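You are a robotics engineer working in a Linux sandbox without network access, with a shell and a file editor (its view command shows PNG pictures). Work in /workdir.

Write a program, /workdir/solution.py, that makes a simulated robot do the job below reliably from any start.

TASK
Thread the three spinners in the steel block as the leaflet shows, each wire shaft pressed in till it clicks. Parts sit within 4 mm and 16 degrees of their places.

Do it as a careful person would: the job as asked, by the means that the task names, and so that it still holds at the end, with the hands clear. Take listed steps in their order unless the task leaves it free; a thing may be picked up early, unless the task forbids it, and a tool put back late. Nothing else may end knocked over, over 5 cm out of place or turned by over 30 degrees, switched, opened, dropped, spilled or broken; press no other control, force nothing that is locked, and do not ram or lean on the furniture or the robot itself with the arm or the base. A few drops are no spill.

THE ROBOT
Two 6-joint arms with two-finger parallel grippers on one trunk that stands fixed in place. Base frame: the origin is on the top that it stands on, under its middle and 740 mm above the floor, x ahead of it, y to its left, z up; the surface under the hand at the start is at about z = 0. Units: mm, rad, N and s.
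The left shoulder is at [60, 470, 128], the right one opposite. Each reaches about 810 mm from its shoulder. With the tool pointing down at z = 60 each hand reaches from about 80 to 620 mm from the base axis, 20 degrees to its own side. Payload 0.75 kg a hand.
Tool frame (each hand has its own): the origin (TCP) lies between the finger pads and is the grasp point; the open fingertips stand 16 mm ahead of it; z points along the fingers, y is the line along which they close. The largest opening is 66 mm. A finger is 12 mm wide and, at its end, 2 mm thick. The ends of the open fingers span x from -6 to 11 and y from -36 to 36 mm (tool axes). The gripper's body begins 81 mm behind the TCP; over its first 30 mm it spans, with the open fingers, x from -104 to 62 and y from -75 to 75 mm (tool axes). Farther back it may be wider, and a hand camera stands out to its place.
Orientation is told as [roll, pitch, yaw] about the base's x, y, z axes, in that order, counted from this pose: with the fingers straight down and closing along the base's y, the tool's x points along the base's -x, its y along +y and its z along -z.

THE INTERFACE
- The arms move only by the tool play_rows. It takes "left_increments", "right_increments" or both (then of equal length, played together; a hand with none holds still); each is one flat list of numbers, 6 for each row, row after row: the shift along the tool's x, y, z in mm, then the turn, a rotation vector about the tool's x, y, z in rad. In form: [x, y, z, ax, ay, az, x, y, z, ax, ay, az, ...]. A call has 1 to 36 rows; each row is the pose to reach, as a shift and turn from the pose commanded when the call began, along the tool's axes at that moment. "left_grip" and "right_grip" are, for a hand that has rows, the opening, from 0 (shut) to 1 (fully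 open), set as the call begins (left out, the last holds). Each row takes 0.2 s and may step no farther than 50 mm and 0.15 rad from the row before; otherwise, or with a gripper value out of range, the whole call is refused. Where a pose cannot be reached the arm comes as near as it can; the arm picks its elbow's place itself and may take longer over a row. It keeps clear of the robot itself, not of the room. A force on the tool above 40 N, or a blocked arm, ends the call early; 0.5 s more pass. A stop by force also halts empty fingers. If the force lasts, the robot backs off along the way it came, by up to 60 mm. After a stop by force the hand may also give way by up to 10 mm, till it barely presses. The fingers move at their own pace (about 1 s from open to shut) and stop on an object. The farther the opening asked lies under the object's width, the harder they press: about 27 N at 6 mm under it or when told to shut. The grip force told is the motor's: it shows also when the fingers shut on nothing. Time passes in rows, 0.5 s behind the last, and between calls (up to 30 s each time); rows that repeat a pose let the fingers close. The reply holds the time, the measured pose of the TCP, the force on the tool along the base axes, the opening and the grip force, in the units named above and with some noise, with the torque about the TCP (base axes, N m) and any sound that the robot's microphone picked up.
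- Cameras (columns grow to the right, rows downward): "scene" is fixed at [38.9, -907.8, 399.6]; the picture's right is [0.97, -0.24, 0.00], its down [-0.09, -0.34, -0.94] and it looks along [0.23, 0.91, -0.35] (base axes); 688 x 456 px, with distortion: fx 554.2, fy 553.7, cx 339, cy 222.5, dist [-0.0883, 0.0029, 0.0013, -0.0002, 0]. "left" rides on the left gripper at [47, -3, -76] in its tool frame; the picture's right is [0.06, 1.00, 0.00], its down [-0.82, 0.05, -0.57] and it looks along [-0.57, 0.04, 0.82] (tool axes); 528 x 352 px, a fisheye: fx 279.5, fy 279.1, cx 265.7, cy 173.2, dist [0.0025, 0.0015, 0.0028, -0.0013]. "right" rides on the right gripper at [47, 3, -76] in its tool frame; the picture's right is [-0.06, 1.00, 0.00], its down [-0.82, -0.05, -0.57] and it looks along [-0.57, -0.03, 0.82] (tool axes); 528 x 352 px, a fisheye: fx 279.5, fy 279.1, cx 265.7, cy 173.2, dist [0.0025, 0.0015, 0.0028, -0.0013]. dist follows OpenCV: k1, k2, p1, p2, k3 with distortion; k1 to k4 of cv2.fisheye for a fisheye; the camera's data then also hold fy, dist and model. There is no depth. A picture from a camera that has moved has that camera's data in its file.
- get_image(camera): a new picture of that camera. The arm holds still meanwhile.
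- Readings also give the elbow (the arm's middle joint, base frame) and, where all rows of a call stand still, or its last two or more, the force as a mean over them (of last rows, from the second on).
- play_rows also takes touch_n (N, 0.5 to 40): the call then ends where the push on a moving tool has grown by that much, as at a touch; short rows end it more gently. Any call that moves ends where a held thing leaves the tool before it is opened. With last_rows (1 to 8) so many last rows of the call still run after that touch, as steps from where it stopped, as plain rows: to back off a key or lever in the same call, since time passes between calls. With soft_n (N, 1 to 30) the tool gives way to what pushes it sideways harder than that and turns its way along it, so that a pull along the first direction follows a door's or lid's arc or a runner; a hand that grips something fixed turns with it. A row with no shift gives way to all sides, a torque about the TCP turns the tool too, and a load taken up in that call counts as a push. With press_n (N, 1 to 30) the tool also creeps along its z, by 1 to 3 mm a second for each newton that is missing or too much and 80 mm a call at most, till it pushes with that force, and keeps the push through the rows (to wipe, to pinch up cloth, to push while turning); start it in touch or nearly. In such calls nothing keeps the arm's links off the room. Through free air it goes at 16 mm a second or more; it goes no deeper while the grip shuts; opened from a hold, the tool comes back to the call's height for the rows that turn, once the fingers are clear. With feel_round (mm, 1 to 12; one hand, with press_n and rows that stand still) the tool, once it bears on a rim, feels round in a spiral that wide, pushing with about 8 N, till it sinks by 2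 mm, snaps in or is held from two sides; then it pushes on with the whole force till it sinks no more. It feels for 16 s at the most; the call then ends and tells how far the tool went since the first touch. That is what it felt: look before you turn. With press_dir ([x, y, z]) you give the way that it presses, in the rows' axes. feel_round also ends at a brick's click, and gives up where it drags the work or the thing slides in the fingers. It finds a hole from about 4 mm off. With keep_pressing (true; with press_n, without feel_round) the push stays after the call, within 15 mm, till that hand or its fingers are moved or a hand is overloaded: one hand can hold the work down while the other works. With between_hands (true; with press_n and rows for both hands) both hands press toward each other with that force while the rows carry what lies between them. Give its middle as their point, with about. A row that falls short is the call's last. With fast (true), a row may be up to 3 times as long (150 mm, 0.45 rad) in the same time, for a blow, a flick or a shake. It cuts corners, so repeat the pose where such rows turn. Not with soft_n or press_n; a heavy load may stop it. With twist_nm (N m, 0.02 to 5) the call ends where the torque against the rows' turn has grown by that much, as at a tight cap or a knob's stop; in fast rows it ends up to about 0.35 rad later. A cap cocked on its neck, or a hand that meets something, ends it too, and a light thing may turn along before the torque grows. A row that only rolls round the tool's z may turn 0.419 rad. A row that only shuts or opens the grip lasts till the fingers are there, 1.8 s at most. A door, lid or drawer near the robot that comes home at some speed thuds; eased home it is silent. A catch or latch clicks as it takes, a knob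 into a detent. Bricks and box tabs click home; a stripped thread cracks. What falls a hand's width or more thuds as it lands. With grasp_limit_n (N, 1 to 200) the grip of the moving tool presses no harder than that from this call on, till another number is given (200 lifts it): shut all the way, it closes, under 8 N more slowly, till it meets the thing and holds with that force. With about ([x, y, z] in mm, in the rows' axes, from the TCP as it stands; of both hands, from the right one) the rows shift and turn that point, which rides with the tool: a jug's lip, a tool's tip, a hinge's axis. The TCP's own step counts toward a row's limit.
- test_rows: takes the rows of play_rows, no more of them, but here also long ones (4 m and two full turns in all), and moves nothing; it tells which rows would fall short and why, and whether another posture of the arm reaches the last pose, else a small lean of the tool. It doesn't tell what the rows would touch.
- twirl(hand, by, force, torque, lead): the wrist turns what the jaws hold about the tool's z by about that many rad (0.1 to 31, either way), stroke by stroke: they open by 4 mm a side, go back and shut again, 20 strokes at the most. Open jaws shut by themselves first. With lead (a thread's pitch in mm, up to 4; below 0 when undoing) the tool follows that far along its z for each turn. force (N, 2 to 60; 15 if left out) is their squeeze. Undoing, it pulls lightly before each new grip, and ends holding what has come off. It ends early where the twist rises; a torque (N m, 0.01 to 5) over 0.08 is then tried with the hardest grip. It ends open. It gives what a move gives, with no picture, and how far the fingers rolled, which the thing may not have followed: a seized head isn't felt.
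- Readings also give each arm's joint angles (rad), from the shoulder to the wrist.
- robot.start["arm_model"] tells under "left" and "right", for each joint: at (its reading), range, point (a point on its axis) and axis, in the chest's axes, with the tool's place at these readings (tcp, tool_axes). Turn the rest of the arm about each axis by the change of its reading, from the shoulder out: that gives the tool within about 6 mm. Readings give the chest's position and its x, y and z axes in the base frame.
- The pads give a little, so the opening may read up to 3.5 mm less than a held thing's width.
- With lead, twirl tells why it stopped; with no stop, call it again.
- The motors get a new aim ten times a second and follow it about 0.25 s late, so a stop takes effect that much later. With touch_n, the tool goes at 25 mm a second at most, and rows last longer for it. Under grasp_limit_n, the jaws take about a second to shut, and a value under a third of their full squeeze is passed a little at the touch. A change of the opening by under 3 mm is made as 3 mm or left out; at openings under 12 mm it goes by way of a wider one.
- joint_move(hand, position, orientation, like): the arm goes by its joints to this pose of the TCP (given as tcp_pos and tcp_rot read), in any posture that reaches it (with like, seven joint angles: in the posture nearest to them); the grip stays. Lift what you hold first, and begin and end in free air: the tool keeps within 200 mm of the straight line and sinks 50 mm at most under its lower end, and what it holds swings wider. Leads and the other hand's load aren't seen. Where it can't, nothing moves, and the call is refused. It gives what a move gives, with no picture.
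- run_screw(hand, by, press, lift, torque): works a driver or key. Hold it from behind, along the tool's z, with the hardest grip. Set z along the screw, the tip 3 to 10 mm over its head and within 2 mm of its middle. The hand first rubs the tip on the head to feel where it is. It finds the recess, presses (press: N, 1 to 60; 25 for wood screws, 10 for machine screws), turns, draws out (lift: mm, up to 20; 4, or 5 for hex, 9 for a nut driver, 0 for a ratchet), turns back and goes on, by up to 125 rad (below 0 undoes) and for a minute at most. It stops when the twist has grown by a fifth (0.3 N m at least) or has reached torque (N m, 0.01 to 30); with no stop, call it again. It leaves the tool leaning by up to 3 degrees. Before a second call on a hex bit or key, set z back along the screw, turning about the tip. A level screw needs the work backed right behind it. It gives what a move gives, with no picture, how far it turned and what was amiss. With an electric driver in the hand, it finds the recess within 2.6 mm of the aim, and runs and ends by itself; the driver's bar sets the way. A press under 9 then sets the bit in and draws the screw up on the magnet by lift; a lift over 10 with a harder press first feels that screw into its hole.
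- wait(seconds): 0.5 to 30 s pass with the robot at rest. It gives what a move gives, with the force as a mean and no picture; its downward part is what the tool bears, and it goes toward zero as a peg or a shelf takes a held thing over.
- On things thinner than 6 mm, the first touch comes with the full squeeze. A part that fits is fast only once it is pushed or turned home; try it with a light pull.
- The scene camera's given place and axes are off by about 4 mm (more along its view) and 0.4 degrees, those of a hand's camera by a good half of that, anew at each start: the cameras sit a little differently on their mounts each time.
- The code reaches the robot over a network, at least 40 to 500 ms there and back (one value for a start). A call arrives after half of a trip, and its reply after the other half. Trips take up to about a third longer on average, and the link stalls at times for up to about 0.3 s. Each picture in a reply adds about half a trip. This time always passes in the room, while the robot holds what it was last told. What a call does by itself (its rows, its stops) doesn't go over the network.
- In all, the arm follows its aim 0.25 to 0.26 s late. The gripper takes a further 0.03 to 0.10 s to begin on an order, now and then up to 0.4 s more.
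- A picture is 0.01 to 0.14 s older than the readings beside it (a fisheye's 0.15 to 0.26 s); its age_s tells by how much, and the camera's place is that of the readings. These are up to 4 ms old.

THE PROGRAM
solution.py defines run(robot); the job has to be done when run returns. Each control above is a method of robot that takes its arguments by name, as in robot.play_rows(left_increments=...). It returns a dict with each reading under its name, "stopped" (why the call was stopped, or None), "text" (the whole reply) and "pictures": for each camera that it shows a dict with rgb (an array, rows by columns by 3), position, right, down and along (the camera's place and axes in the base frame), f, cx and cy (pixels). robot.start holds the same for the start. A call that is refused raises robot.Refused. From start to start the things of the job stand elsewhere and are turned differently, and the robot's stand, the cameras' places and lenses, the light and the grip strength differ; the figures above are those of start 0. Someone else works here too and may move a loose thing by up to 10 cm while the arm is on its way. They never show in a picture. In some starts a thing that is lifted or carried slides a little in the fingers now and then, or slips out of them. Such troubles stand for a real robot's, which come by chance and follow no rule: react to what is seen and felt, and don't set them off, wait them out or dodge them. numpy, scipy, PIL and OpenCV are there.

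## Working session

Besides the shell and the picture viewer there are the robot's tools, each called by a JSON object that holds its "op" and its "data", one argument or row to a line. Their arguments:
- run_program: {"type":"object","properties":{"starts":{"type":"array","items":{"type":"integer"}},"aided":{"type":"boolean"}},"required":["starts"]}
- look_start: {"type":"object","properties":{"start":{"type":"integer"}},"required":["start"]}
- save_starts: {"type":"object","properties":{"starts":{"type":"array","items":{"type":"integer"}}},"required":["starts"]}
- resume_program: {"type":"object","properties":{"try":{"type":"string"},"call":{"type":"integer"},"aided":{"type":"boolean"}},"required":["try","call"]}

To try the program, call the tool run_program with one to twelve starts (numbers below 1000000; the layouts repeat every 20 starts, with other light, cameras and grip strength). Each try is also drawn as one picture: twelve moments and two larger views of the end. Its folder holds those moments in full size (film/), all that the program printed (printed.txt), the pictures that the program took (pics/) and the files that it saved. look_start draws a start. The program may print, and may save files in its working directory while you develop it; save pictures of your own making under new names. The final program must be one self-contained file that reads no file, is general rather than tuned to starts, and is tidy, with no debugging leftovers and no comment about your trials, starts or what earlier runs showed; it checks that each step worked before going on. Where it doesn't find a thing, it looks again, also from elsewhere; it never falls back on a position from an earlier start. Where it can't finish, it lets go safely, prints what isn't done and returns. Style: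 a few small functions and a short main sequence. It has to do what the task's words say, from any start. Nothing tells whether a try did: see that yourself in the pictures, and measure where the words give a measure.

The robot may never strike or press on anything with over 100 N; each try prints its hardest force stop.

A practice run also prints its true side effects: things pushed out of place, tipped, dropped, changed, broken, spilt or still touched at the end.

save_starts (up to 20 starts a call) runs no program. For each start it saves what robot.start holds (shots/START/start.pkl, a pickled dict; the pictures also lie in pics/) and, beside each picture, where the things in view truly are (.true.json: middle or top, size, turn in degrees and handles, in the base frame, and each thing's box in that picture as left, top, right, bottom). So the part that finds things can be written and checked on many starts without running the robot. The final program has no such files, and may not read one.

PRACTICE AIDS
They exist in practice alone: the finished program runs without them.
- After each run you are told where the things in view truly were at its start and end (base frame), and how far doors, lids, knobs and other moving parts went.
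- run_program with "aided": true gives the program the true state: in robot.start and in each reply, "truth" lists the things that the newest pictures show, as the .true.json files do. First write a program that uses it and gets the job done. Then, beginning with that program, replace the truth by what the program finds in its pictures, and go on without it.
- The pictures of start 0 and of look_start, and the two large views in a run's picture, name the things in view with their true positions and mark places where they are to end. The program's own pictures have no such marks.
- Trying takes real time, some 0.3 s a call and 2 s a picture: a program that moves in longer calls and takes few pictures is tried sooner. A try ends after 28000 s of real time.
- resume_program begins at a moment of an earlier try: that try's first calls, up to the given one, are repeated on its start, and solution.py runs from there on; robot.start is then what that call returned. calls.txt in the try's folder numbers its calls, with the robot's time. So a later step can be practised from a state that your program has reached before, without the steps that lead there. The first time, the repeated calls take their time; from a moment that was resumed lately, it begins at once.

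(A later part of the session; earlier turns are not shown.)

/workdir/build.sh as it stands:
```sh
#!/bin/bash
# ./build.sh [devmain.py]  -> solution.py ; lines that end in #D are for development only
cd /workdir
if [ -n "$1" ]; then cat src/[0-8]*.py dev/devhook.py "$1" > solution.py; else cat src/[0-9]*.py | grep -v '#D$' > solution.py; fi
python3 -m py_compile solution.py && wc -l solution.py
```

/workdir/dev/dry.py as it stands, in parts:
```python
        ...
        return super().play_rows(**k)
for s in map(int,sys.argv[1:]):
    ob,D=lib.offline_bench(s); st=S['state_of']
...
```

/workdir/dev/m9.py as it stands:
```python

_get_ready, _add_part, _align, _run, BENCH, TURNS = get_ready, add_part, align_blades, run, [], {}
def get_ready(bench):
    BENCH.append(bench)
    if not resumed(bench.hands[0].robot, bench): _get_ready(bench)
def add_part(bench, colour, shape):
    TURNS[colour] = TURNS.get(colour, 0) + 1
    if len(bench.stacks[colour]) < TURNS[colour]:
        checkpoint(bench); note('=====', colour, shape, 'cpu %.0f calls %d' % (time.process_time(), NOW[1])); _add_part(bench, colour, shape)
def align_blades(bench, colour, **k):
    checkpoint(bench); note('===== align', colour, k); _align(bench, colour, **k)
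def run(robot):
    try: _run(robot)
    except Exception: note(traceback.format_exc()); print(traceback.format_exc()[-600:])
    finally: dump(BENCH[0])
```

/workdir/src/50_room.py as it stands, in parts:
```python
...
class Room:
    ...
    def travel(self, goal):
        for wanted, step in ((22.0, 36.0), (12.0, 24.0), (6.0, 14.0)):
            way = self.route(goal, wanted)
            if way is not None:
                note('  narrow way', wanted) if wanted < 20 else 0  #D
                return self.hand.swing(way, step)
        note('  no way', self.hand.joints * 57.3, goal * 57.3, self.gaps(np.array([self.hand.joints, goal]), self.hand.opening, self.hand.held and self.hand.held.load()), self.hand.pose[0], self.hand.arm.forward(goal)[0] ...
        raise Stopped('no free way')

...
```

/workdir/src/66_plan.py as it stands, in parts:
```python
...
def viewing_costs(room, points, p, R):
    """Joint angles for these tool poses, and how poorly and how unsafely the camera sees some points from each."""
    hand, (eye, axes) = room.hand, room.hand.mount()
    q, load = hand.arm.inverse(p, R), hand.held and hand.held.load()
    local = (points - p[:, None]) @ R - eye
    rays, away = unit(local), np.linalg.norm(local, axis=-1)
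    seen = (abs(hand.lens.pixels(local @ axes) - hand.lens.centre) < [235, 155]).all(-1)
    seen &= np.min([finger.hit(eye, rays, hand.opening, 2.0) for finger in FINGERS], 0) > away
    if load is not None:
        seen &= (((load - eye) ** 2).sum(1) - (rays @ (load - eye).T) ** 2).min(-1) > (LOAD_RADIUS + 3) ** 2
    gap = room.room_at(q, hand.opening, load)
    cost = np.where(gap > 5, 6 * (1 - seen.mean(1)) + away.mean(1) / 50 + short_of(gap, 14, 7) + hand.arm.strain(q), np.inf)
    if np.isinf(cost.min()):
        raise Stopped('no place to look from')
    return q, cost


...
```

```bash
cd /workdir/dev && sed -e "s/^for s in map(int,sys.argv\[1:\]):/_t=S['Room'].travel\ndef trav(self,goal):\n    try: return _t(self,goal)\n    except S['Stopped']:\n        h=self.hand; load=h.held and h.held.load(); p,R=h.arm.forward(goal)[:2]; print(R, h.held.p, h.held.R)\n        for d in ((0,0,1),(1,0,0),(-1,0,0),(0,1,0),(0,-1,0)):\n            q=h.arm.inverse(p+np.arange(0,80,8)[:,None]*d,R); print(d,self.room_at(q,h.opening,load),np.linalg.norm((q-goal)*S['LEVER'],axis=1))\n        print(self.balls[np.linalg.norm(self.balls[:,:3]-p,axis=1)<40][::4])\n        p,R=h.pose; q=h.arm.inverse(p+np.arange(0,160,16)[:,None]*S['UP'],R); print(self.room_at(q,h.opening,load),q*57.3)\n        sys.exit()\nS['Room'].travel=trav\nfor s in map(int,sys.argv[1:]):/" dry.py > dbg.py && python3 dbg.py 0
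```

```text
[[-0.0  0.4  0.9]
 [-0.0  0.9 -0.4]
 [-1.0 -0.0  0.0]] [ 11.0   0.0  12.5] [[-0.0 -0.0 -1.0]
 [ 0.2  1.0 -0.0]
 [ 1.0 -0.2 -0.0]]
(0, 0, 1) [  5.5   5.5   5.5   5.5   5.5   7.6  15.4  15.5  18.5  18.5] [  0.0  11.6  23.0  34.3  45.4  56.3  67.1  77.6  88.0  98.3]
(1, 0, 0) [  5.5   1.9  -1.7  -5.1  -9.1 -16.2 -17.6 -10.5  -9.7 -12.6] [   0.0   12.8   25.6   38.4   51.2   63.9   76.7   89.4  102.0  114.6]
(-1, 0, 0) [ 5.5  1.9 -1.7 -5.3 -8.9 -3.8  2.2  8.3 11.6  4.5] [   0.0   12.8   25.6   38.5   51.3   64.0   76.8   89.5  102.2  114.9]
(0, 1, 0) [  5.5  -1.7  -8.8 -10.2  -2.2   5.7  11.1  14.7  18.3  21.9] [   0.0   15.6   31.1   46.5   61.8   77.0   92.0  107.0  121.9  136.8]
(0, -1, 0) [  5.5  -1.7  -8.8 -15.7 -13.1 -12.5  -8.9  -5.7  -9.3 -12.9] [   0.0   15.8   31.7   47.8   64.1   80.6   97.3  114.2  131.4  148.8]
[]
[  7.2   7.0  16.4  20.4  20.5  20.5  26.3  40.8  41.0  44.9] [[ 39.1  35.9  70.4   9.4  79.0 -44.7]
 [ 39.1  35.0  68.8   9.4  81.5 -44.3]
 [ 39.1  34.3  67.0   9.3  84.0 -43.9]
 [ 39.1  33.6  65.0   9.3  86.6 -43.5]
 [ 39.1  33.2  62.7   9.2  89.3 -43.0]
 [ 39.1  32.9  60.2   9.3  92.1 -42.6]
 [ 39.1  32.8  57.3   9.3  95.1 -42.1]
 [ 39.1  32.9  54.0   9.3  98.2 -41.6]
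 [ 39.1  33.3  50.2   9.4 101.5 -41.1]
 [ 39.0  34.1  45.9   9.6 105.1 -40.4]]
```

```bash
cd /workdir && sed -i 's/((22.0, 36.0), (12.0, 24.0), (6.0, 14.0))/((22.0, 36.0), (12.0, 24.0), (6.0, 14.0), (2.5, 8.0))/' src/50_room.py && sed -i 's/short_of(gap, 14, 7) + hand.arm.strain(q)/short_of(gap, 14, 4.5) + hand.arm.strain(q)/' src/66_plan.py && ./build.sh dev/m9.py
```

```text
1985 solution.py
```

{"op": "run_program", "data": {
  "starts": [9,1,3,0]
}}

```text
start 9: the program ran to its end; ended at 2662 s after 1364 calls; force stops 0; side effects: none; picture: runs/031_start9/film.png
truly, at the start (base frame, mm): steel threading block middle [331.0, -10.0, 11.0], turned 166.0 degrees; spinner skirt middle [266.0, 299.0, 36.0], turned -100.0 degrees; brass bullet weight middle [303.0, 200.0, 25.0], turned 59.0 degrees; spinner bead middle [232.0, -376.0, 26.0], turned -96.0 degrees; spinner bead middle [241.0, -284.0, 26.0], turned -96.0 degrees; spinner blade middle [340.0, -329.0, 17.0], turned 2.0 degrees; spinner bead middle [290.0, -312.0, 26.0], turned -96.0 degrees; spinner skirt middle [350.0, 166.0, 41.0], turned -83.0 degrees; brass bullet weight middle [342.0, 354.0, 7.0], turned 177.0 degrees; spinner bead middle [286.0, -358.0, 26.0], turned -96.0 degrees; spinner blade middle [430.0, -370.0, 9.0], turned 58.0 degrees; spinner bead middle [246.0, -238.0, 26.0], turned -96.0 degrees; spinner skirt middle [378.0, 410.0, 12.0], turned -26.0 degrees; brass bullet weight middle [354.0, 287.0, 25.0], turned 12.0 degrees; spinner bead middle [295.0, -267.0, 26.0], turned -96.0 degrees; spinner blade middle [281.0, -387.0, 17.0], turned 143.0 degrees
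truly, at the end (base frame, mm): 
Trouble: the white bead has not come to its seat
Trouble: the fingers missed the gold blade
Trouble: the gold blade has not come to its seat
Trouble: the silver blade is not where it was
Trouble: the silver blade is not where it was
Trouble: the silver blade is not where it was
Trouble: the silver blade is not where it was
Trouble: the silver blade is not where it was
Not finished: given up after 5 attempts.
Missing at the purple label: red bead
Missing at the green label: red bead
Missing at the orange label: white bead

start 1: the program ran to its end; ended at 1492 s after 771 calls; force stops 0; side effects: ws bead12 is still touched; picture: runs/031_start1/film.png
truly, at the start (base frame, mm): steel threading block middle [345.0, -17.0, 11.0], turned -66.0 degrees; spinner skirt middle [294.0, 195.0, 38.0], turned 72.0 degrees; brass bullet weight middle [270.0, 340.0, 25.0], turned 135.0 degrees; spinner bead middle [266.0, -394.0, 26.0], turned -68.0 degrees; spinner bead middle [232.0, -309.0, 26.0], turned -68.0 degrees; spinner blade middle [366.0, -393.0, 9.0], turned 51.0 degrees; spinner bead middle [289.0, -311.0, 26.0], turned -68.0 degrees; spinner skirt middle [373.0, 185.0, 36.0], turned -92.0 degrees; brass bullet weight middle [264.0, 243.0, 25.0], turned -78.0 degrees; spinner bead middle [306.0, -353.0, 26.0], turned -68.0 degrees; spinner blade middle [460.0, -356.0, 7.0], turned 113.0 degrees; spinner bead middle [214.0, -266.0, 26.0], turned -68.0 degrees; spinner skirt middle [396.0, 338.0, 36.0], turned -42.0 degrees; brass bullet weight middle [324.0, 276.0, 25.0], turned -171.0 degrees; spinner bead middle [271.0, -268.0, 26.0], turned -68.0 degrees; spinner blade middle [385.0, -197.0,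 9.0], turned 111.0 degrees
truly, at the end (base frame, mm): steel threading block middle [345.0, -17.0, 11.0], turned -66.0 degrees; spinner skirt middle [307.0, 70.0, 53.0], turned 72.0 degrees; brass bullet weight middle [346.0, -17.0, 90.0], turned -109.0 degrees; spinner bead middle [306.0, 64.0, 269.0], turned 44.0 degrees; spinner bead middle [231.0, -308.0, 26.0], turned -68.0 degrees; spinner blade middle [366.0, -393.0, 9.0], turned 52.0 degrees; spinner bead middle [288.0, -310.0, 26.0], turned -68.0 degrees; spinner skirt middle [345.0, -17.0, 53.0], turned 71.0 degrees; brass bullet weight middle [307.0, 70.0, 90.0], turned -124.0 degrees; spinner bead middle [345.0, -18.0, 109.0], turned 56.0 degrees; spinner blade middle [459.0, -356.0, 7.0], turned 113.0 degrees; spinner bead middle [214.0, -266.0, 26.0], turned -68.0 degrees; spinner skirt middle [383.0, -104.0, 53.0], turned 96.0 degrees; brass bullet weight middle [383.0, -104.0, 90.0], turned 74.0 degrees; spinner bead middle [383.0, -104.0, 109.0], turned -27.0 degrees; spinner blade middle [385.0, -197.0, 9.0], turned 111.0 degrees
Trouble: the white bead does not go in
Trouble: no place to lay the white bead down
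Trouble: no place to lay the white bead down
Trouble: no place to lay the white bead down
Trouble: no place to lay the white bead down
Not finished: given up after 5 attempts.
Missing at the purple label: white bead, purple bead, silver blade, red bead
Missing at the green label: gold blade, red bead
Missing at the orange label: gold blade, white bead
The right hand stays where it is: no place to lay the white bead down.

start 3: the program ran to its end; ended at 2189 s after 1111 calls; force stops 0; side effects: none; picture: runs/031_start3/film.png
truly, at the start (base frame, mm): steel threading block middle [302.0, -6.0, 11.0], turned -135.0 degrees; spinner skirt middle [332.0, 230.0, 36.0], turned -129.0 degrees; brass bullet weight middle [385.0, 300.0, 25.0], turned -45.0 degrees; spinner bead middle [227.0, -322.0, 26.0], turned -85.0 degrees; spinner bead middle [220.0, -231.0, 26.0], turned -85.0 degrees; spinner blade middle [346.0, -216.0, 20.0], turned -65.0 degrees; spinner bead middle [274.0, -249.0, 26.0], turned -85.0 degrees; spinner skirt middle [407.0, 104.0, 12.0], turned -3.0 degrees; brass bullet weight middle [303.0, 295.0, 25.0], turned -44.0 degrees; spinner bead middle [277.0, -295.0, 26.0], turned -85.0 degrees; spinner blade middle [394.0, -266.0, 17.0], turned 15.0 degrees; spinner bead middle [216.0, -185.0, 26.0], turned -85.0 degrees; spinner skirt middle [310.0, 347.0, 36.0], turned -46.0 degrees; brass bullet weight middle [461.0, 246.0, 7.0], turned 87.0 degrees; spinner bead middle [270.0, -203.0, 26.0], turned -85.0 degrees; spinner blade middle [451.0, -163.0, 8.0], turned -6.0 degrees
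truly, at the end (base frame, mm): steel threading block middle [302.0, -6.0, 11.0], turned -135.0 degrees; spinner skirt middle [369.0, 62.0, 53.0], turned 100.0 degrees; brass bullet weight middle [369.0, 62.0, 90.0], turned 159.0 degrees; spinner bead middle [228.0, -323.0, 26.0], turned -85.0 degrees; spinner bead middle [220.0, -231.0, 26.0], turned -85.0 degrees; spinner blade middle [346.0, -216.0, 20.0], turned -65.0 degrees; spinner bead middle [274.0, -250.0, 26.0], turned -85.0 degrees; spinner skirt middle [302.0, -6.0, 53.0], turned 71.0 degrees; brass bullet weight middle [302.0, -6.0, 90.0], turned -127.0 degrees; spinner bead middle [302.0, -7.0, 109.0], turned 88.0 degrees; spinner blade middle [225.0, -78.0, 104.0], turned 116.0 degrees; spinner bead middle [216.0, -185.0, 26.0], turned -85.0 degrees; spinner skirt middle [235.0, -73.0, 53.0], turned -31.0 degrees; brass bullet weight middle [234.0, -73.0, 90.0], turned 109.0 degrees; spinner bead middle [234.0, -73.0, 109.0], turned 120.0 degrees; spinner blade middle [357.0, -18.0, 5.0], turned 166.0 degrees
Trouble: the gold blade has not come to its seat
Trouble: the fingers missed the gold blade
Trouble: the fingers missed the gold blade
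Trouble: the fingers missed the gold blade
Trouble: no way to grasp the gold blade
Not finished: given up after 5 attempts.
Missing at the purple label: purple bead, silver blade, red bead
Missing at the green label: gold blade, red bead
Missing at the orange label: white bead

start 0: the program ran to its end; ended at 2770 s after 1335 calls; force stops 0; side effects: none; picture: runs/031_start0/film.png
truly, at the start (base frame, mm): steel threading block middle [308.0, 65.0, 11.0], turned 4.0 degrees; spinner skirt middle [263.0, 113.0, 23.0], turned -125.0 degrees; brass bullet weight middle [359.0, 159.0, 25.0], turned 41.0 degrees; spinner bead middle [259.0, -414.0, 26.0], turned -72.0 degrees; spinner bead middle [231.0, -326.0, 26.0], turned -72.0 degrees; spinner blade middle [451.0, -315.0, 8.0], turned 40.0 degrees; spinner bead middle [288.0, -332.0, 26.0], turned -72.0 degrees; spinner skirt middle [321.0, 261.0, 36.0], turned -170.0 degrees; brass bullet weight middle [415.0, 126.0, 7.0], turned 12.0 degrees; spinner bead middle [302.0, -376.0, 26.0], turned -72.0 degrees; spinner blade middle [382.0, -240.0, 17.0], turned 29.0 degrees; spinner bead middle [217.0, -282.0, 26.0], turned -72.0 degrees; spinner skirt middle [352.0, 349.0, 36.0], turned 129.0 degrees; brass bullet weight middle [461.0, 239.0, 13.0], turned 157.0 degrees; spinner bead middle [274.0, -289.0, 26.0], turned -72.0 degrees; spinner blade middle [362.0, -445.0, 5.0], turned 117.0 degrees
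truly, at the end (base frame, mm): steel threading block middle [308.0, 65.0, 11.0], turned 4.0 degrees; spinner skirt middle [213.0, 59.0, 53.0], turned -41.0 degrees; brass bullet weight middle [403.0, 71.0, 90.0], turned 105.0 degrees; spinner bead middle [259.0, -414.0, 26.0], turned -72.0 degrees; spinner bead middle [232.0, -326.0, 26.0], turned -72.0 degrees; spinner blade middle [451.0, -315.0, 8.0], turned 40.0 degrees; spinner bead middle [288.0, -332.0, 26.0], turned -72.0 degrees; spinner skirt middle [308.0, 65.0, 53.0], turned 95.0 degrees; brass bullet weight middle [213.0, 60.0, 90.0], turned 117.0 degrees; spinner bead middle [308.0, 65.0, 109.0], turned -142.0 degrees; spinner blade middle [471.0, 54.0, 8.0], turned -19.0 degrees; spinner bead middle [218.0, -282.0, 26.0], turned -72.0 degrees; spinner skirt middle [403.0, 72.0, 53.0], turned 165.0 degrees; brass bullet weight middle [308.0, 65.0, 90.0], turned 179.0 degrees; spinner bead middle [402.0, 72.0, 109.0], turned 83.0 degrees; spinner blade middle [141.0, -99.0, 5.0], turned -18.0 degrees
Trouble: the purple tip is not where it was
Trouble: the gold blade has not come to its seat
Trouble: the gold blade does not go in
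Trouble: the orange tip is not where it was
Trouble: the orange tip is not where it was
Trouble: the orange tip is not where it was
Not finished: given up after 5 attempts.
Missing at the purple label: purple bead, silver blade, red bead
Missing at the green label: gold blade, red bead
Missing at the orange label: gold blade, white bead
```

```bash
cd /workdir; ls runs/031_start9 | head; wc runs/031_start*/log.txt; sed -n '/white bead/,$p' runs/031_start1/log.txt | cut -c1-170 | head -70
```

```text
D.pkl
calls.txt
film
film.png
log.txt
pics
printed.txt
solution.py
   552   7118  37700 runs/031_start0/log.txt
   435   5430  28893 runs/031_start1/log.txt
   470   6027  31834 runs/031_start3/log.txt
   493   6437  34141 runs/031_start9/log.txt
  1950  25012 132568 total
 1284 ===== purple white bead cpu 64 calls 650
 1284  plan right white bead at [ 257.4 -395.5   21.9] tilt 0 cost 0.3 w13 op26 lean 20 slant 20 pad [ 0.0 10.5]
 1292   sharpen white bead score 0.27 match 0.41 moved [-0.6 -0.1 -1.9] turned 0.0 tilt 0.0 low 20.0 #105
 1292   replanned right white bead at [ 256.7 -395.6   20.0] tilt 0 cost 0.3 w13 op26 lean 20 slant 20 pad [0.0 8.0]
 1304   shut 11.9 off [ 0.0 -0.1  1.3] [ 0.1 -0.1  0.1]
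 1304   in hand y 0.1 #106
 1306    loose score 0.03 match 0.16 moved [-0.4  0.0 -4.4] turned [ 0.2 29.6 -0.2]
 1306   held score 0.03 match 0.15 moved [-0.0  0.0 -4.8] turned [-0.1 -0.0 -0.7] y 0.04 lean 20 op 11.9 #107
 1306   descent cost 0.3 heading -168 above 1
 1315    loose score 0.01 match 0.20 moved [-0.6 -0.2  4.1] turned [1.5 1.8 2.4]
 1315   held score 0.01 match 0.20 moved [-0.0 -0.3  3.6] turned [ 1.2  0.0 -0.8] y -0.21 lean 20 op 11.9 #108
 1315   target match 0.41 moved [-0.2  0.1 -0.0] spread [0.1 0.1 0.0] #109
 1315   descent cost 0.2 heading -168 above 1
 1334   hover [ 0.0 -0.2 -0.0]
 1336    depth 1.5 [ 0.1 -0.7  1.9]
 1338    depth 4.5 [0.8 0.0 5.6]
 1340    loose score 0.01 match 0.20 moved [-0.2  0.0 -0.1] turned [ 0.3  6.2 -0.4]
 1340   held score 0.01 match 0.20 moved [-0.0  0.1 -0.0] turned [ 0.3  0.0 -0.1] y -0.15 lean 20 op 11.9 #110
 1340   descent cost 0.2 heading -162 above 1
 1346    loose score 0.01 match 0.21 moved [-0.3  0.0 -0.0] turned [0.2 5.3 0.3]
 1346   held score 0.01 match 0.21 moved [-0.0  0.1 -0.0] turned [ 0.5  0.0 -0.3] y -0.06 lean 20 op 11.9 #111
 1346   target match 0.27 moved [-0.2 -0.7 -0.0] spread [0.2 0.1 0.0] #112
 1346   descent cost 0.2 heading -162 above 1
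 1356   hover [ 0.2 -0.7  0.7]
 1357    depth 1.5 [ 0.6 -0.8 -0.9]
 1359    depth 4.5 [0.2 0.7 2.8]
 1362    loose score 0.01 match 0.21 moved [ 0.3 -0.1 -0.7] turned [ 0.2  9.1 -0.2]
 1362   held score 0.01 match 0.20 moved [-0.0 -0.0  0.0] turned [ 0.2  0.0 -0.2] y -0.09 lean 20 op 11.9 #113
 1362   descent cost 0.2 heading -162 above 1
 1367    loose score 0.01 match 0.22 moved [ 0.2  0.0 -0.5] turned [ 0.3  7.8 -0.7]
 1367   held score 0.01 match 0.21 moved [-0.0  0.1  0.0] turned [0.3 0.0 0.4] y -0.03 lean 20 op 11.9 #114
 1367   target match 0.37 moved [0.0 0.1 0.0] spread [0.2 0.1 0.0] #115
 1367   descent cost 0.2 heading -162 above 1
 1376   hover [ 0.3 -0.3  2.4]
 1378    depth 1.5 [ 0.3 -0.8  1.2]
 1380    depth 4.5 [ 0.3 -0.1  3.3]
 1382    loose score 0.01 match 0.21 moved [ 0.1 -0.1 -0.4] turned [ 0.1  7.3 -0.4]
 1382   held score 0.01 match 0.21 moved [-0.0 -0.0  0.0] turned [ 0.1  0.0 -0.1] y -0.05 lean 20 op 11.9 #116
 1382   descent cost 0.2 heading -156 above 1
 1390   hover [-0.1 -0.0  1.1]
 1392    depth 1.5 [0.6 0.4 0.9]
 1394    depth 4.5 [0.7 0.1 2.3]
 1396    depth 8 [ 0.6 -0.2  5.7]
 1398    loose score 0.01 match 0.20 moved [-0.5 -0.0  0.5] turned [-0.6 -0.5 -0.4]
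 1398   held score 0.01 match 0.20 moved [-0.0  0.1  0.2] turned [-0.2  0.0 -0.3] y 0.01 lean 20 op 11.9 #117
 1398   descent cost 0.2 heading -168 above 1
 1404    loose score 0.00 match 0.19 moved [-0.9  0.0  0.6] turned [-0.7  1.3 -1.3]
 1404   held score 0.00 match 0.18 moved [-0.0  0.1 -0.0] turned [-0.1  0.0 -0.7] y 0.08 lean 20 op 11.9 #118
 1404   target match 0.34 moved [ 0.1 -0.4 -0.0] spread [0.2 0.1 0.0] #119
 1404   descent cost 0.2 heading -168 above 1
 1412   hover [-0.3 -0.5  2.9]
 1414    depth 1.5 [ 0.8 -0.1  3.0]
 1417    loose score 0.01 match 0.22 moved [ 0.2 -0.1 -0.6] turned [ 0.2  6.1 -0.3]
 1417   held score 0.01 match 0.21 moved [-0.0 -0.0 -0.2] turned [ 0.4  0.0 -0.1] y 0.05 lean 20 op 11.9 #120
 1417   descent cost 0.2 heading -156 above 1
 1434   hover [ 0.5 -0.7  3.0]
 1437    depth 1.5 [-0.0  0.8  2.3]
 1439    depth 4.5 [0.3 0.2 2.6]
 1441    loose score 0.01 match 0.20 moved [-0.4 -0.1  0.4] turned [-0.0  1.2  0.2]
 1441   held score 0.01 match 0.18 moved [-0.0 -0.1  0.2] turned [-0.0  0.0 -0.2] y -0.03 lean 20 op 11.9 #121
 1441   descent cost 0.2 heading -168 above 1
 1447    loose score 0.01 match 0.18 moved [-0.8  0.1  0.7] turned [-1.1  0.0 -1.9]
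 1447   held score 0.00 match 0.17 moved [-0.0  0.1  0.1] turned [-0.6  0.0 -0.8] y 0.06 lean 20 op 11.9 #122
 1447   target match 0.34 moved [-0.1  0.7  0.0] spread [0.2 0.1 0.0] #123
 1447   descent cost 0.2 heading -156 above 1
 1455   hover [-0.2 -0.0  2.8]
 1457    depth 1.5 [ 0.2  0.2 -4.2]
 1460    loose score 0.01 match 0.20 moved [-0.6 -0.1  0.5] turned [-0.1  3.7 -0.3]
 1460   held score 0.01 match 0.20 moved [-0.0 -0.1  0.0] turned [ 0.0  0.0 -0.2] y -0.09 lean 20 op 11.9 #124
 1460   descent cost 0.2 heading -162 above 1
```

View /workdir/runs/031_start9/film.png

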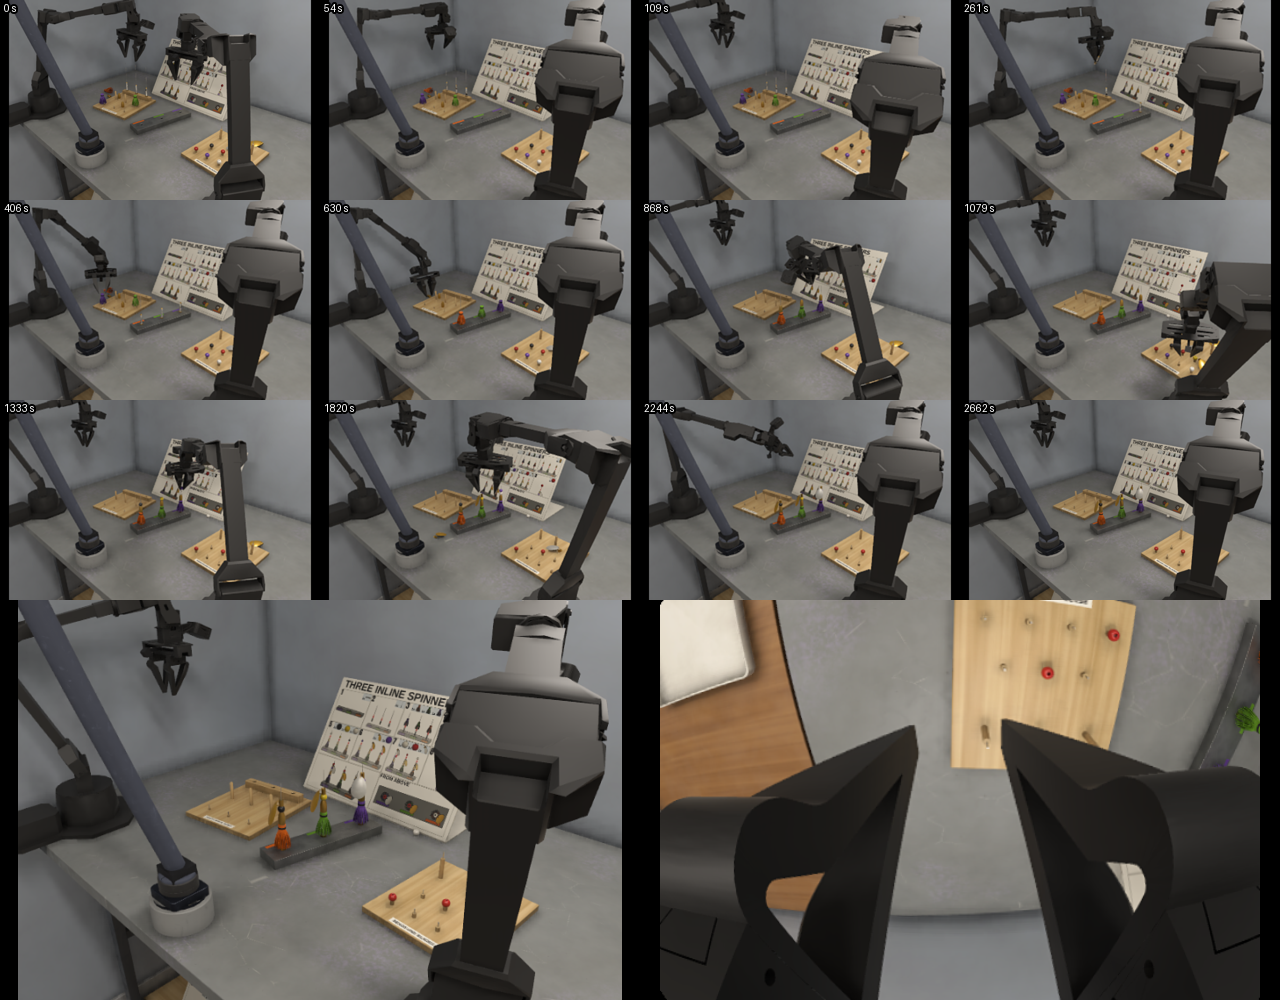

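```bash
cd /workdir && cat > dev/summ.py <<'EOF'
"""summ.py run...: one line per part"""
import sys,re
for run in sys.argv[1:]:
    print('##',run); out=None
    for l in open(f'/workdir/runs/{run}/log.txt'):
        w=l.split(); f=re.findall(r'#(\d+)',l)
        if '=====' in l:
            if out: print(out)
            out='%5s %-22s'%(w[0],' '.join(w[2:5]).replace(' cpu',''))
        elif out is None or len(w)<2: continue
        elif w[1]=='sharpen': out+=' S%s'%w[5][1:]
        elif w[1]=='replanned': out+='(%s%s)'%(w[2][0],re.search(r'lean (\S+)',l)[1])
        elif w[1]=='shift': out+=' shift'
        elif w[1]=='turn': out+=' turn%s'%w[-1]
        elif w[1]=='held': out+=' h%s'%w[3][1:] if not out.endswith(('x','"')) else '"'
        elif w[1]=='target': out+=' T%s'%w[3][1:]
        elif w[1]=='hover': out+=' x'
        elif w[1]=='seated': out+=' in'
        elif w[1]=='on': out+=' O%s[%s %s]'%(w[4][1:],re.search(r'off \[(.*?)\]',l)[1].split()[2],re.search(r'heading (\S+)',l)[1].split('.')[0] if 'blade' in out or 'align' in out else '')
        elif w[1]=='!!!!!': out+=' !!'+' '.join(w[2:7])+'\n      '
        elif w[1]=='>>' and 'snap' not in l: out+=' <%s>'%' '.join(w[2:8])
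        if f and w[1] in('sharpen','on'): out+='#'+f[0]
    print(out)
EOF
python3 dev/summ.py 031_start9 031_start1 031_start3 031_start0 | cut -c1-260
```

```text
## 031_start9
  111 purple steel wire      S.33#0(l45) h.36 h.38 T.63 x"" T.65 x" in O.33[0.0 ]#9
  232 green steel wire       S.31#10(l45) h.35 h.32 T.64 x" in O.32[-0.2 ]#16
  315 orange steel wire      S.29#17(l45) h.34 h.36 T.72 x" in O.30[-0.9 ]#23
  392 purple purple skirt    S.52#24(l50) h.37 h.52 T.84 x" in O.49[-3.2 ]#30
  460 green green skirt      S.49#31(l40) h.29 h.43 T.88 x" in O.57[-2.9 ]#37
  531 orange orange skirt    S.55#38(l100) h.54 h.28 T.91 x" in O.46[-3.2 ]#44
  610 purple brass weight    S.43#45(l80) h.51 h.41 T.83 x" in O.67[-0.3 ]#51
  685 green brass weight     S.51#52(l40) h.44 h.58 T.91 x" in O.67[-0.6 ]#58
  760 orange brass weight    S.53#59(l30) h.51 h.55 T.71 x" in O.61[-0.3 ]#65
  836 purple white bead      S.36#66(r20) h.02 h.11 T.64 x"" T.78 x" in O.06[1.8 ]#75 O.07[31.1 ]#76 !!the white bead has not
       O.04[1.0 ]#77 O.07[31.1 ]#78 S.35#79(r20) h.05 h.01 T.65 x" in O.34[1.0 ]#85
 1156 green yellow bead      S.50#86(r20) h.06 h.15 T.39 x" in O.39[-0.0 ]#92
 1220 orange black bead      S.53#93(r20) h.45 h.50 T.27 x" in O.46[0.3 ]#99
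 1284 purple purple bead     S.71#100(r20) h.66 h.69 T.50 x" in O.72[-0.9 ]#106
 1350 green gold blade       S.48#107(r40) h.38 h.54 T.57 x" in O.49[-2.3 41]#113
 1415 align green {}         turn-42 S.33#114(r-0) O.43[-0.0 6]#116 turn-6 S.33#117(r0) !!the fingers missed the gold
       O.56[2.1 3]#118
 1632 orange gold blade      S.36#119(r40) h.53 h.45 T.61 x"" T.49 x" in <heard: thud> O.11[9.5 -178]#128 O.08[20.8 -127]#129 !!the gold blade has not
       O.01[2.8 -16]#130 O.04[23.0 -165]#131 S.55#132(l-40) h.32 h.30 T.85 x" in O.44[-0.4 2]#138
 1942 align orange {}       
 1942 purple silver blade    S.22#139(r50) h.18 h.05 T.80 x"" T.73 x" in O.17[-3.0 50]#148
 2030 align purple {}        turn-50 S.06#149 !!the silver blade is not
       O.15[0.3 51]#150 turn-52 S.05#151 !!the silver blade is not
       O.17[0.1 49]#152 turn-49 S.04#153 !!the silver blade is not
       O.15[0.1 49]#154 turn-49 S.05#155 !!the silver blade is not
       O.16[-0.5 49]#156 turn-49 S.06#157 !!the silver blade is not
      
## 031_start1
  118 orange steel wire      S.25#0(l45) h.31 h.30 T.60 x"" T.57 x"" T.55 x" in O.31[0.2 ]#12
  277 green steel wire       S.33#13(l45) h.35 h.33 T.67 x" in O.29[0.9 ]#19
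  347 purple steel wire      S.31#20(l45) h.35 h.33 T.70 x" in O.22[1.3 ]#26
  426 orange orange skirt    S.32#27(l70) h.34 h.44 T.89 x"" T.92 x" in O.53[-4.5 ]#36
  531 green green skirt      S.39#37(l60) h.30 h.40 T.82 x" in O.58[-3.1 ]#43
  623 purple purple skirt    S.53#44(l40) h.45 h.50 T.50 x"" T.44 x" in O.56[-3.5 ]#53
  740 orange brass weight    S.51#54(l40) h.55 h.58 T.92 x" in O.62[-0.7 ]#60
  827 green brass weight     S.66#61(l50) h.58 h.78 T.81 x" in O.71[-0.3 ]#67
  918 purple brass weight    S.56#68(l40) h.54 h.61 T.38 x"" T.58 x" in O.63[-0.1 ]#77
 1012 orange black bead      S.49#78(r20) h.49 h.52 T.70 x"" T.75 x"" T.84 x" in O.44[-0.6 ]#90
 1139 green yellow bead      S.41#91(r20) h.07 h.26 T.45 x"" T.49 x"" T.40 x" x" in O.51[-2.3 ]#104
 1284 purple white bead      S.27#105(r20) h.03 h.01 T.41 x"" T.27 x"" T.37 x" x"" T.34 x" x"" T.34 x" x" !!the white bead does not
       !!no place to lay the
       !!no place to lay the
       !!no place to lay the
       !!no place to lay the
      
## 031_start3
  114 orange steel wire      S.35#0(l45) h.41 h.40 T.69 x" in O.32[0.2 ]#6
  210 green steel wire       S.30#7(l45) h.37 h.43 T.80 x" in O.31[0.1 ]#13
  282 purple steel wire      S.39#14(l45) h.40 h.42 T.81 x" in O.33[-0.1 ]#20
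  367 orange orange skirt    S.50#21(l40) h.40 h.42 T.71 x" in O.50[-3.5 ]#27
  443 green green skirt      shift S.42#28(l-110) h.45 S.47#31(l80) h.45 h.51 T.90 x" in O.55[-3.5 ]#37
  574 purple purple skirt    S.46#38(l40) h.46 h.33 T.76 x"" T.68 x" in O.63[-3.2 ]#47
  680 orange brass weight    S.54#48(l80) h.50 h.32 T.85 x"" T.90 x"" T.90 x" x" in O.63[-0.5 ]#61
  818 green brass weight     S.49#62(l30) h.53 h.58 T.66 x" in O.65[-0.0 ]#68
  885 purple brass weight    S.42#69(l20) h.55 h.62 T.45 x" in O.70[-0.1 ]#75
  957 orange black bead      S.53#76(r10) h.47 h.45 T.59 x"" T.63 x" in O.44[-1.7 ]#85
 1052 green yellow bead      S.40#86(r10) h.11 h.26 T.59 x" in O.48[-1.4 ]#92
 1134 purple white bead      S.21#93(r30) h.01 h.01 T.37 x" in O.31[-0.4 ]#99
 1203 orange gold blade      S.30#100(r10) h.62 h.43 T.69 x"" T.76 x"" T.80 x" in O.41[-1.1 4]#112
 1327 align orange {}       
 1327 green gold blade       S.49#113(r100) h.50 h.70 T.91 x"" T.82 x"" T.92 x" x"" T.91 x" x" in O.00[-1.1 116]#130 O.00[3.3 79]#131 !!the gold blade has not
       O.01[-3.3 24]#132 O.02[21.0 171]#133 S.36#134(r100) !!the fingers missed the gold
       O.01[-3.9 22]#135 O.02[14.1 167]#136 S.32#137(r100) !!the fingers missed the gold
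       O.01[-3.2 22]#138 O.01[12.5 75]#139 S.36#140(r90) !!the fingers missed the gold
       O.01[-4.1 27]#141 O.01[34.0 -141]#142 !!no way to grasp the
      
## 031_start0
  122 orange steel wire      S.33#0(l45) h.34 h.37 T.70 x"" T.72 x" in O.33[-0.4 ]#9
  263 green steel wire       S.27#10(l45) h.28 h.32 T.70 x"" T.69 x" in O.32[-0.8 ]#19
  368 purple steel wire      S.27#20(l45) h.31 h.35 T.70 x" in O.31[-0.2 ]#26
  454 orange orange skirt    S.38#27(l40) h.27 h.25 T.86 x"" T.86 x"" T.84 x" in O.46[-3.0 ]#39
  593 green green skirt      S.51#40(l40) h.43 h.54 T.87 x" in O.54[-2.9 ]#46
  678 purple purple skirt    S.52#47(l90) h.45 h.49 T.83 !!the purple tip is not
       O.00[1.3 ]#52 O.00[57.7 ]#53 S.38#54(l80) h.41 h.45 T.83 x" in O.45[-3.3 ]#60
  992 orange brass weight    S.65#61(l40) h.53 h.60 T.87 x" in O.63[-0.5 ]#67
 1080 green brass weight     S.43#68(l20) h.55 h.48 T.65 x" in O.50[-0.5 ]#74
 1155 purple brass weight    S.51#75(l90) h.49 h.33 T.74 x" in O.56[-0.2 ]#81
 1253 orange black bead      S.41#82(r60) h.30 h.61 T.49 x"" T.45 x" in O.50[-0.0 ]#91
 1358 green yellow bead      S.36#92(r30) h.02 h.11 T.62 x"" T.56 x" in O.33[0.3 ]#101
 1457 purple white bead      S.39#102(r20) h.09 h.05 T.59 x"" T.46 x"" T.47 x" x" in O.26[0.8 ]#115
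 1594 orange gold blade      S.43#116(r40) h.37 h.45 T.44 x"" T.44 x"" T.43 x" in O.00[2.2 -124]#128 O.00[-3.9 -93]#129 !!the gold blade has not
       O.00[7.0 110]#130 O.00[9.2 112]#131 S.33#132(r50) h.49 h.49 T.41 x"" T.31 x"" T.29 x" x"" T.31 x" x"" T.21 x" x" !!the gold blade does not
       O.03[1.3 18]#153 O.02[-7.0 -13]#154 S.42#155(r-50) h.25 h.28 T.16 !!the orange tip is not
       O.05[-7.4 -101]#160 O.02[-3.9 30]#161 S.50#162(r-50) S.39#163(r-50) h.26 h.26 T.16 !!the orange tip is not
       O.08[-11.1 -89]#168 O.02[-3.7 -161]#169 S.47#170(r-50) h.30 h.27 T.15 !!the orange tip is not
      
```

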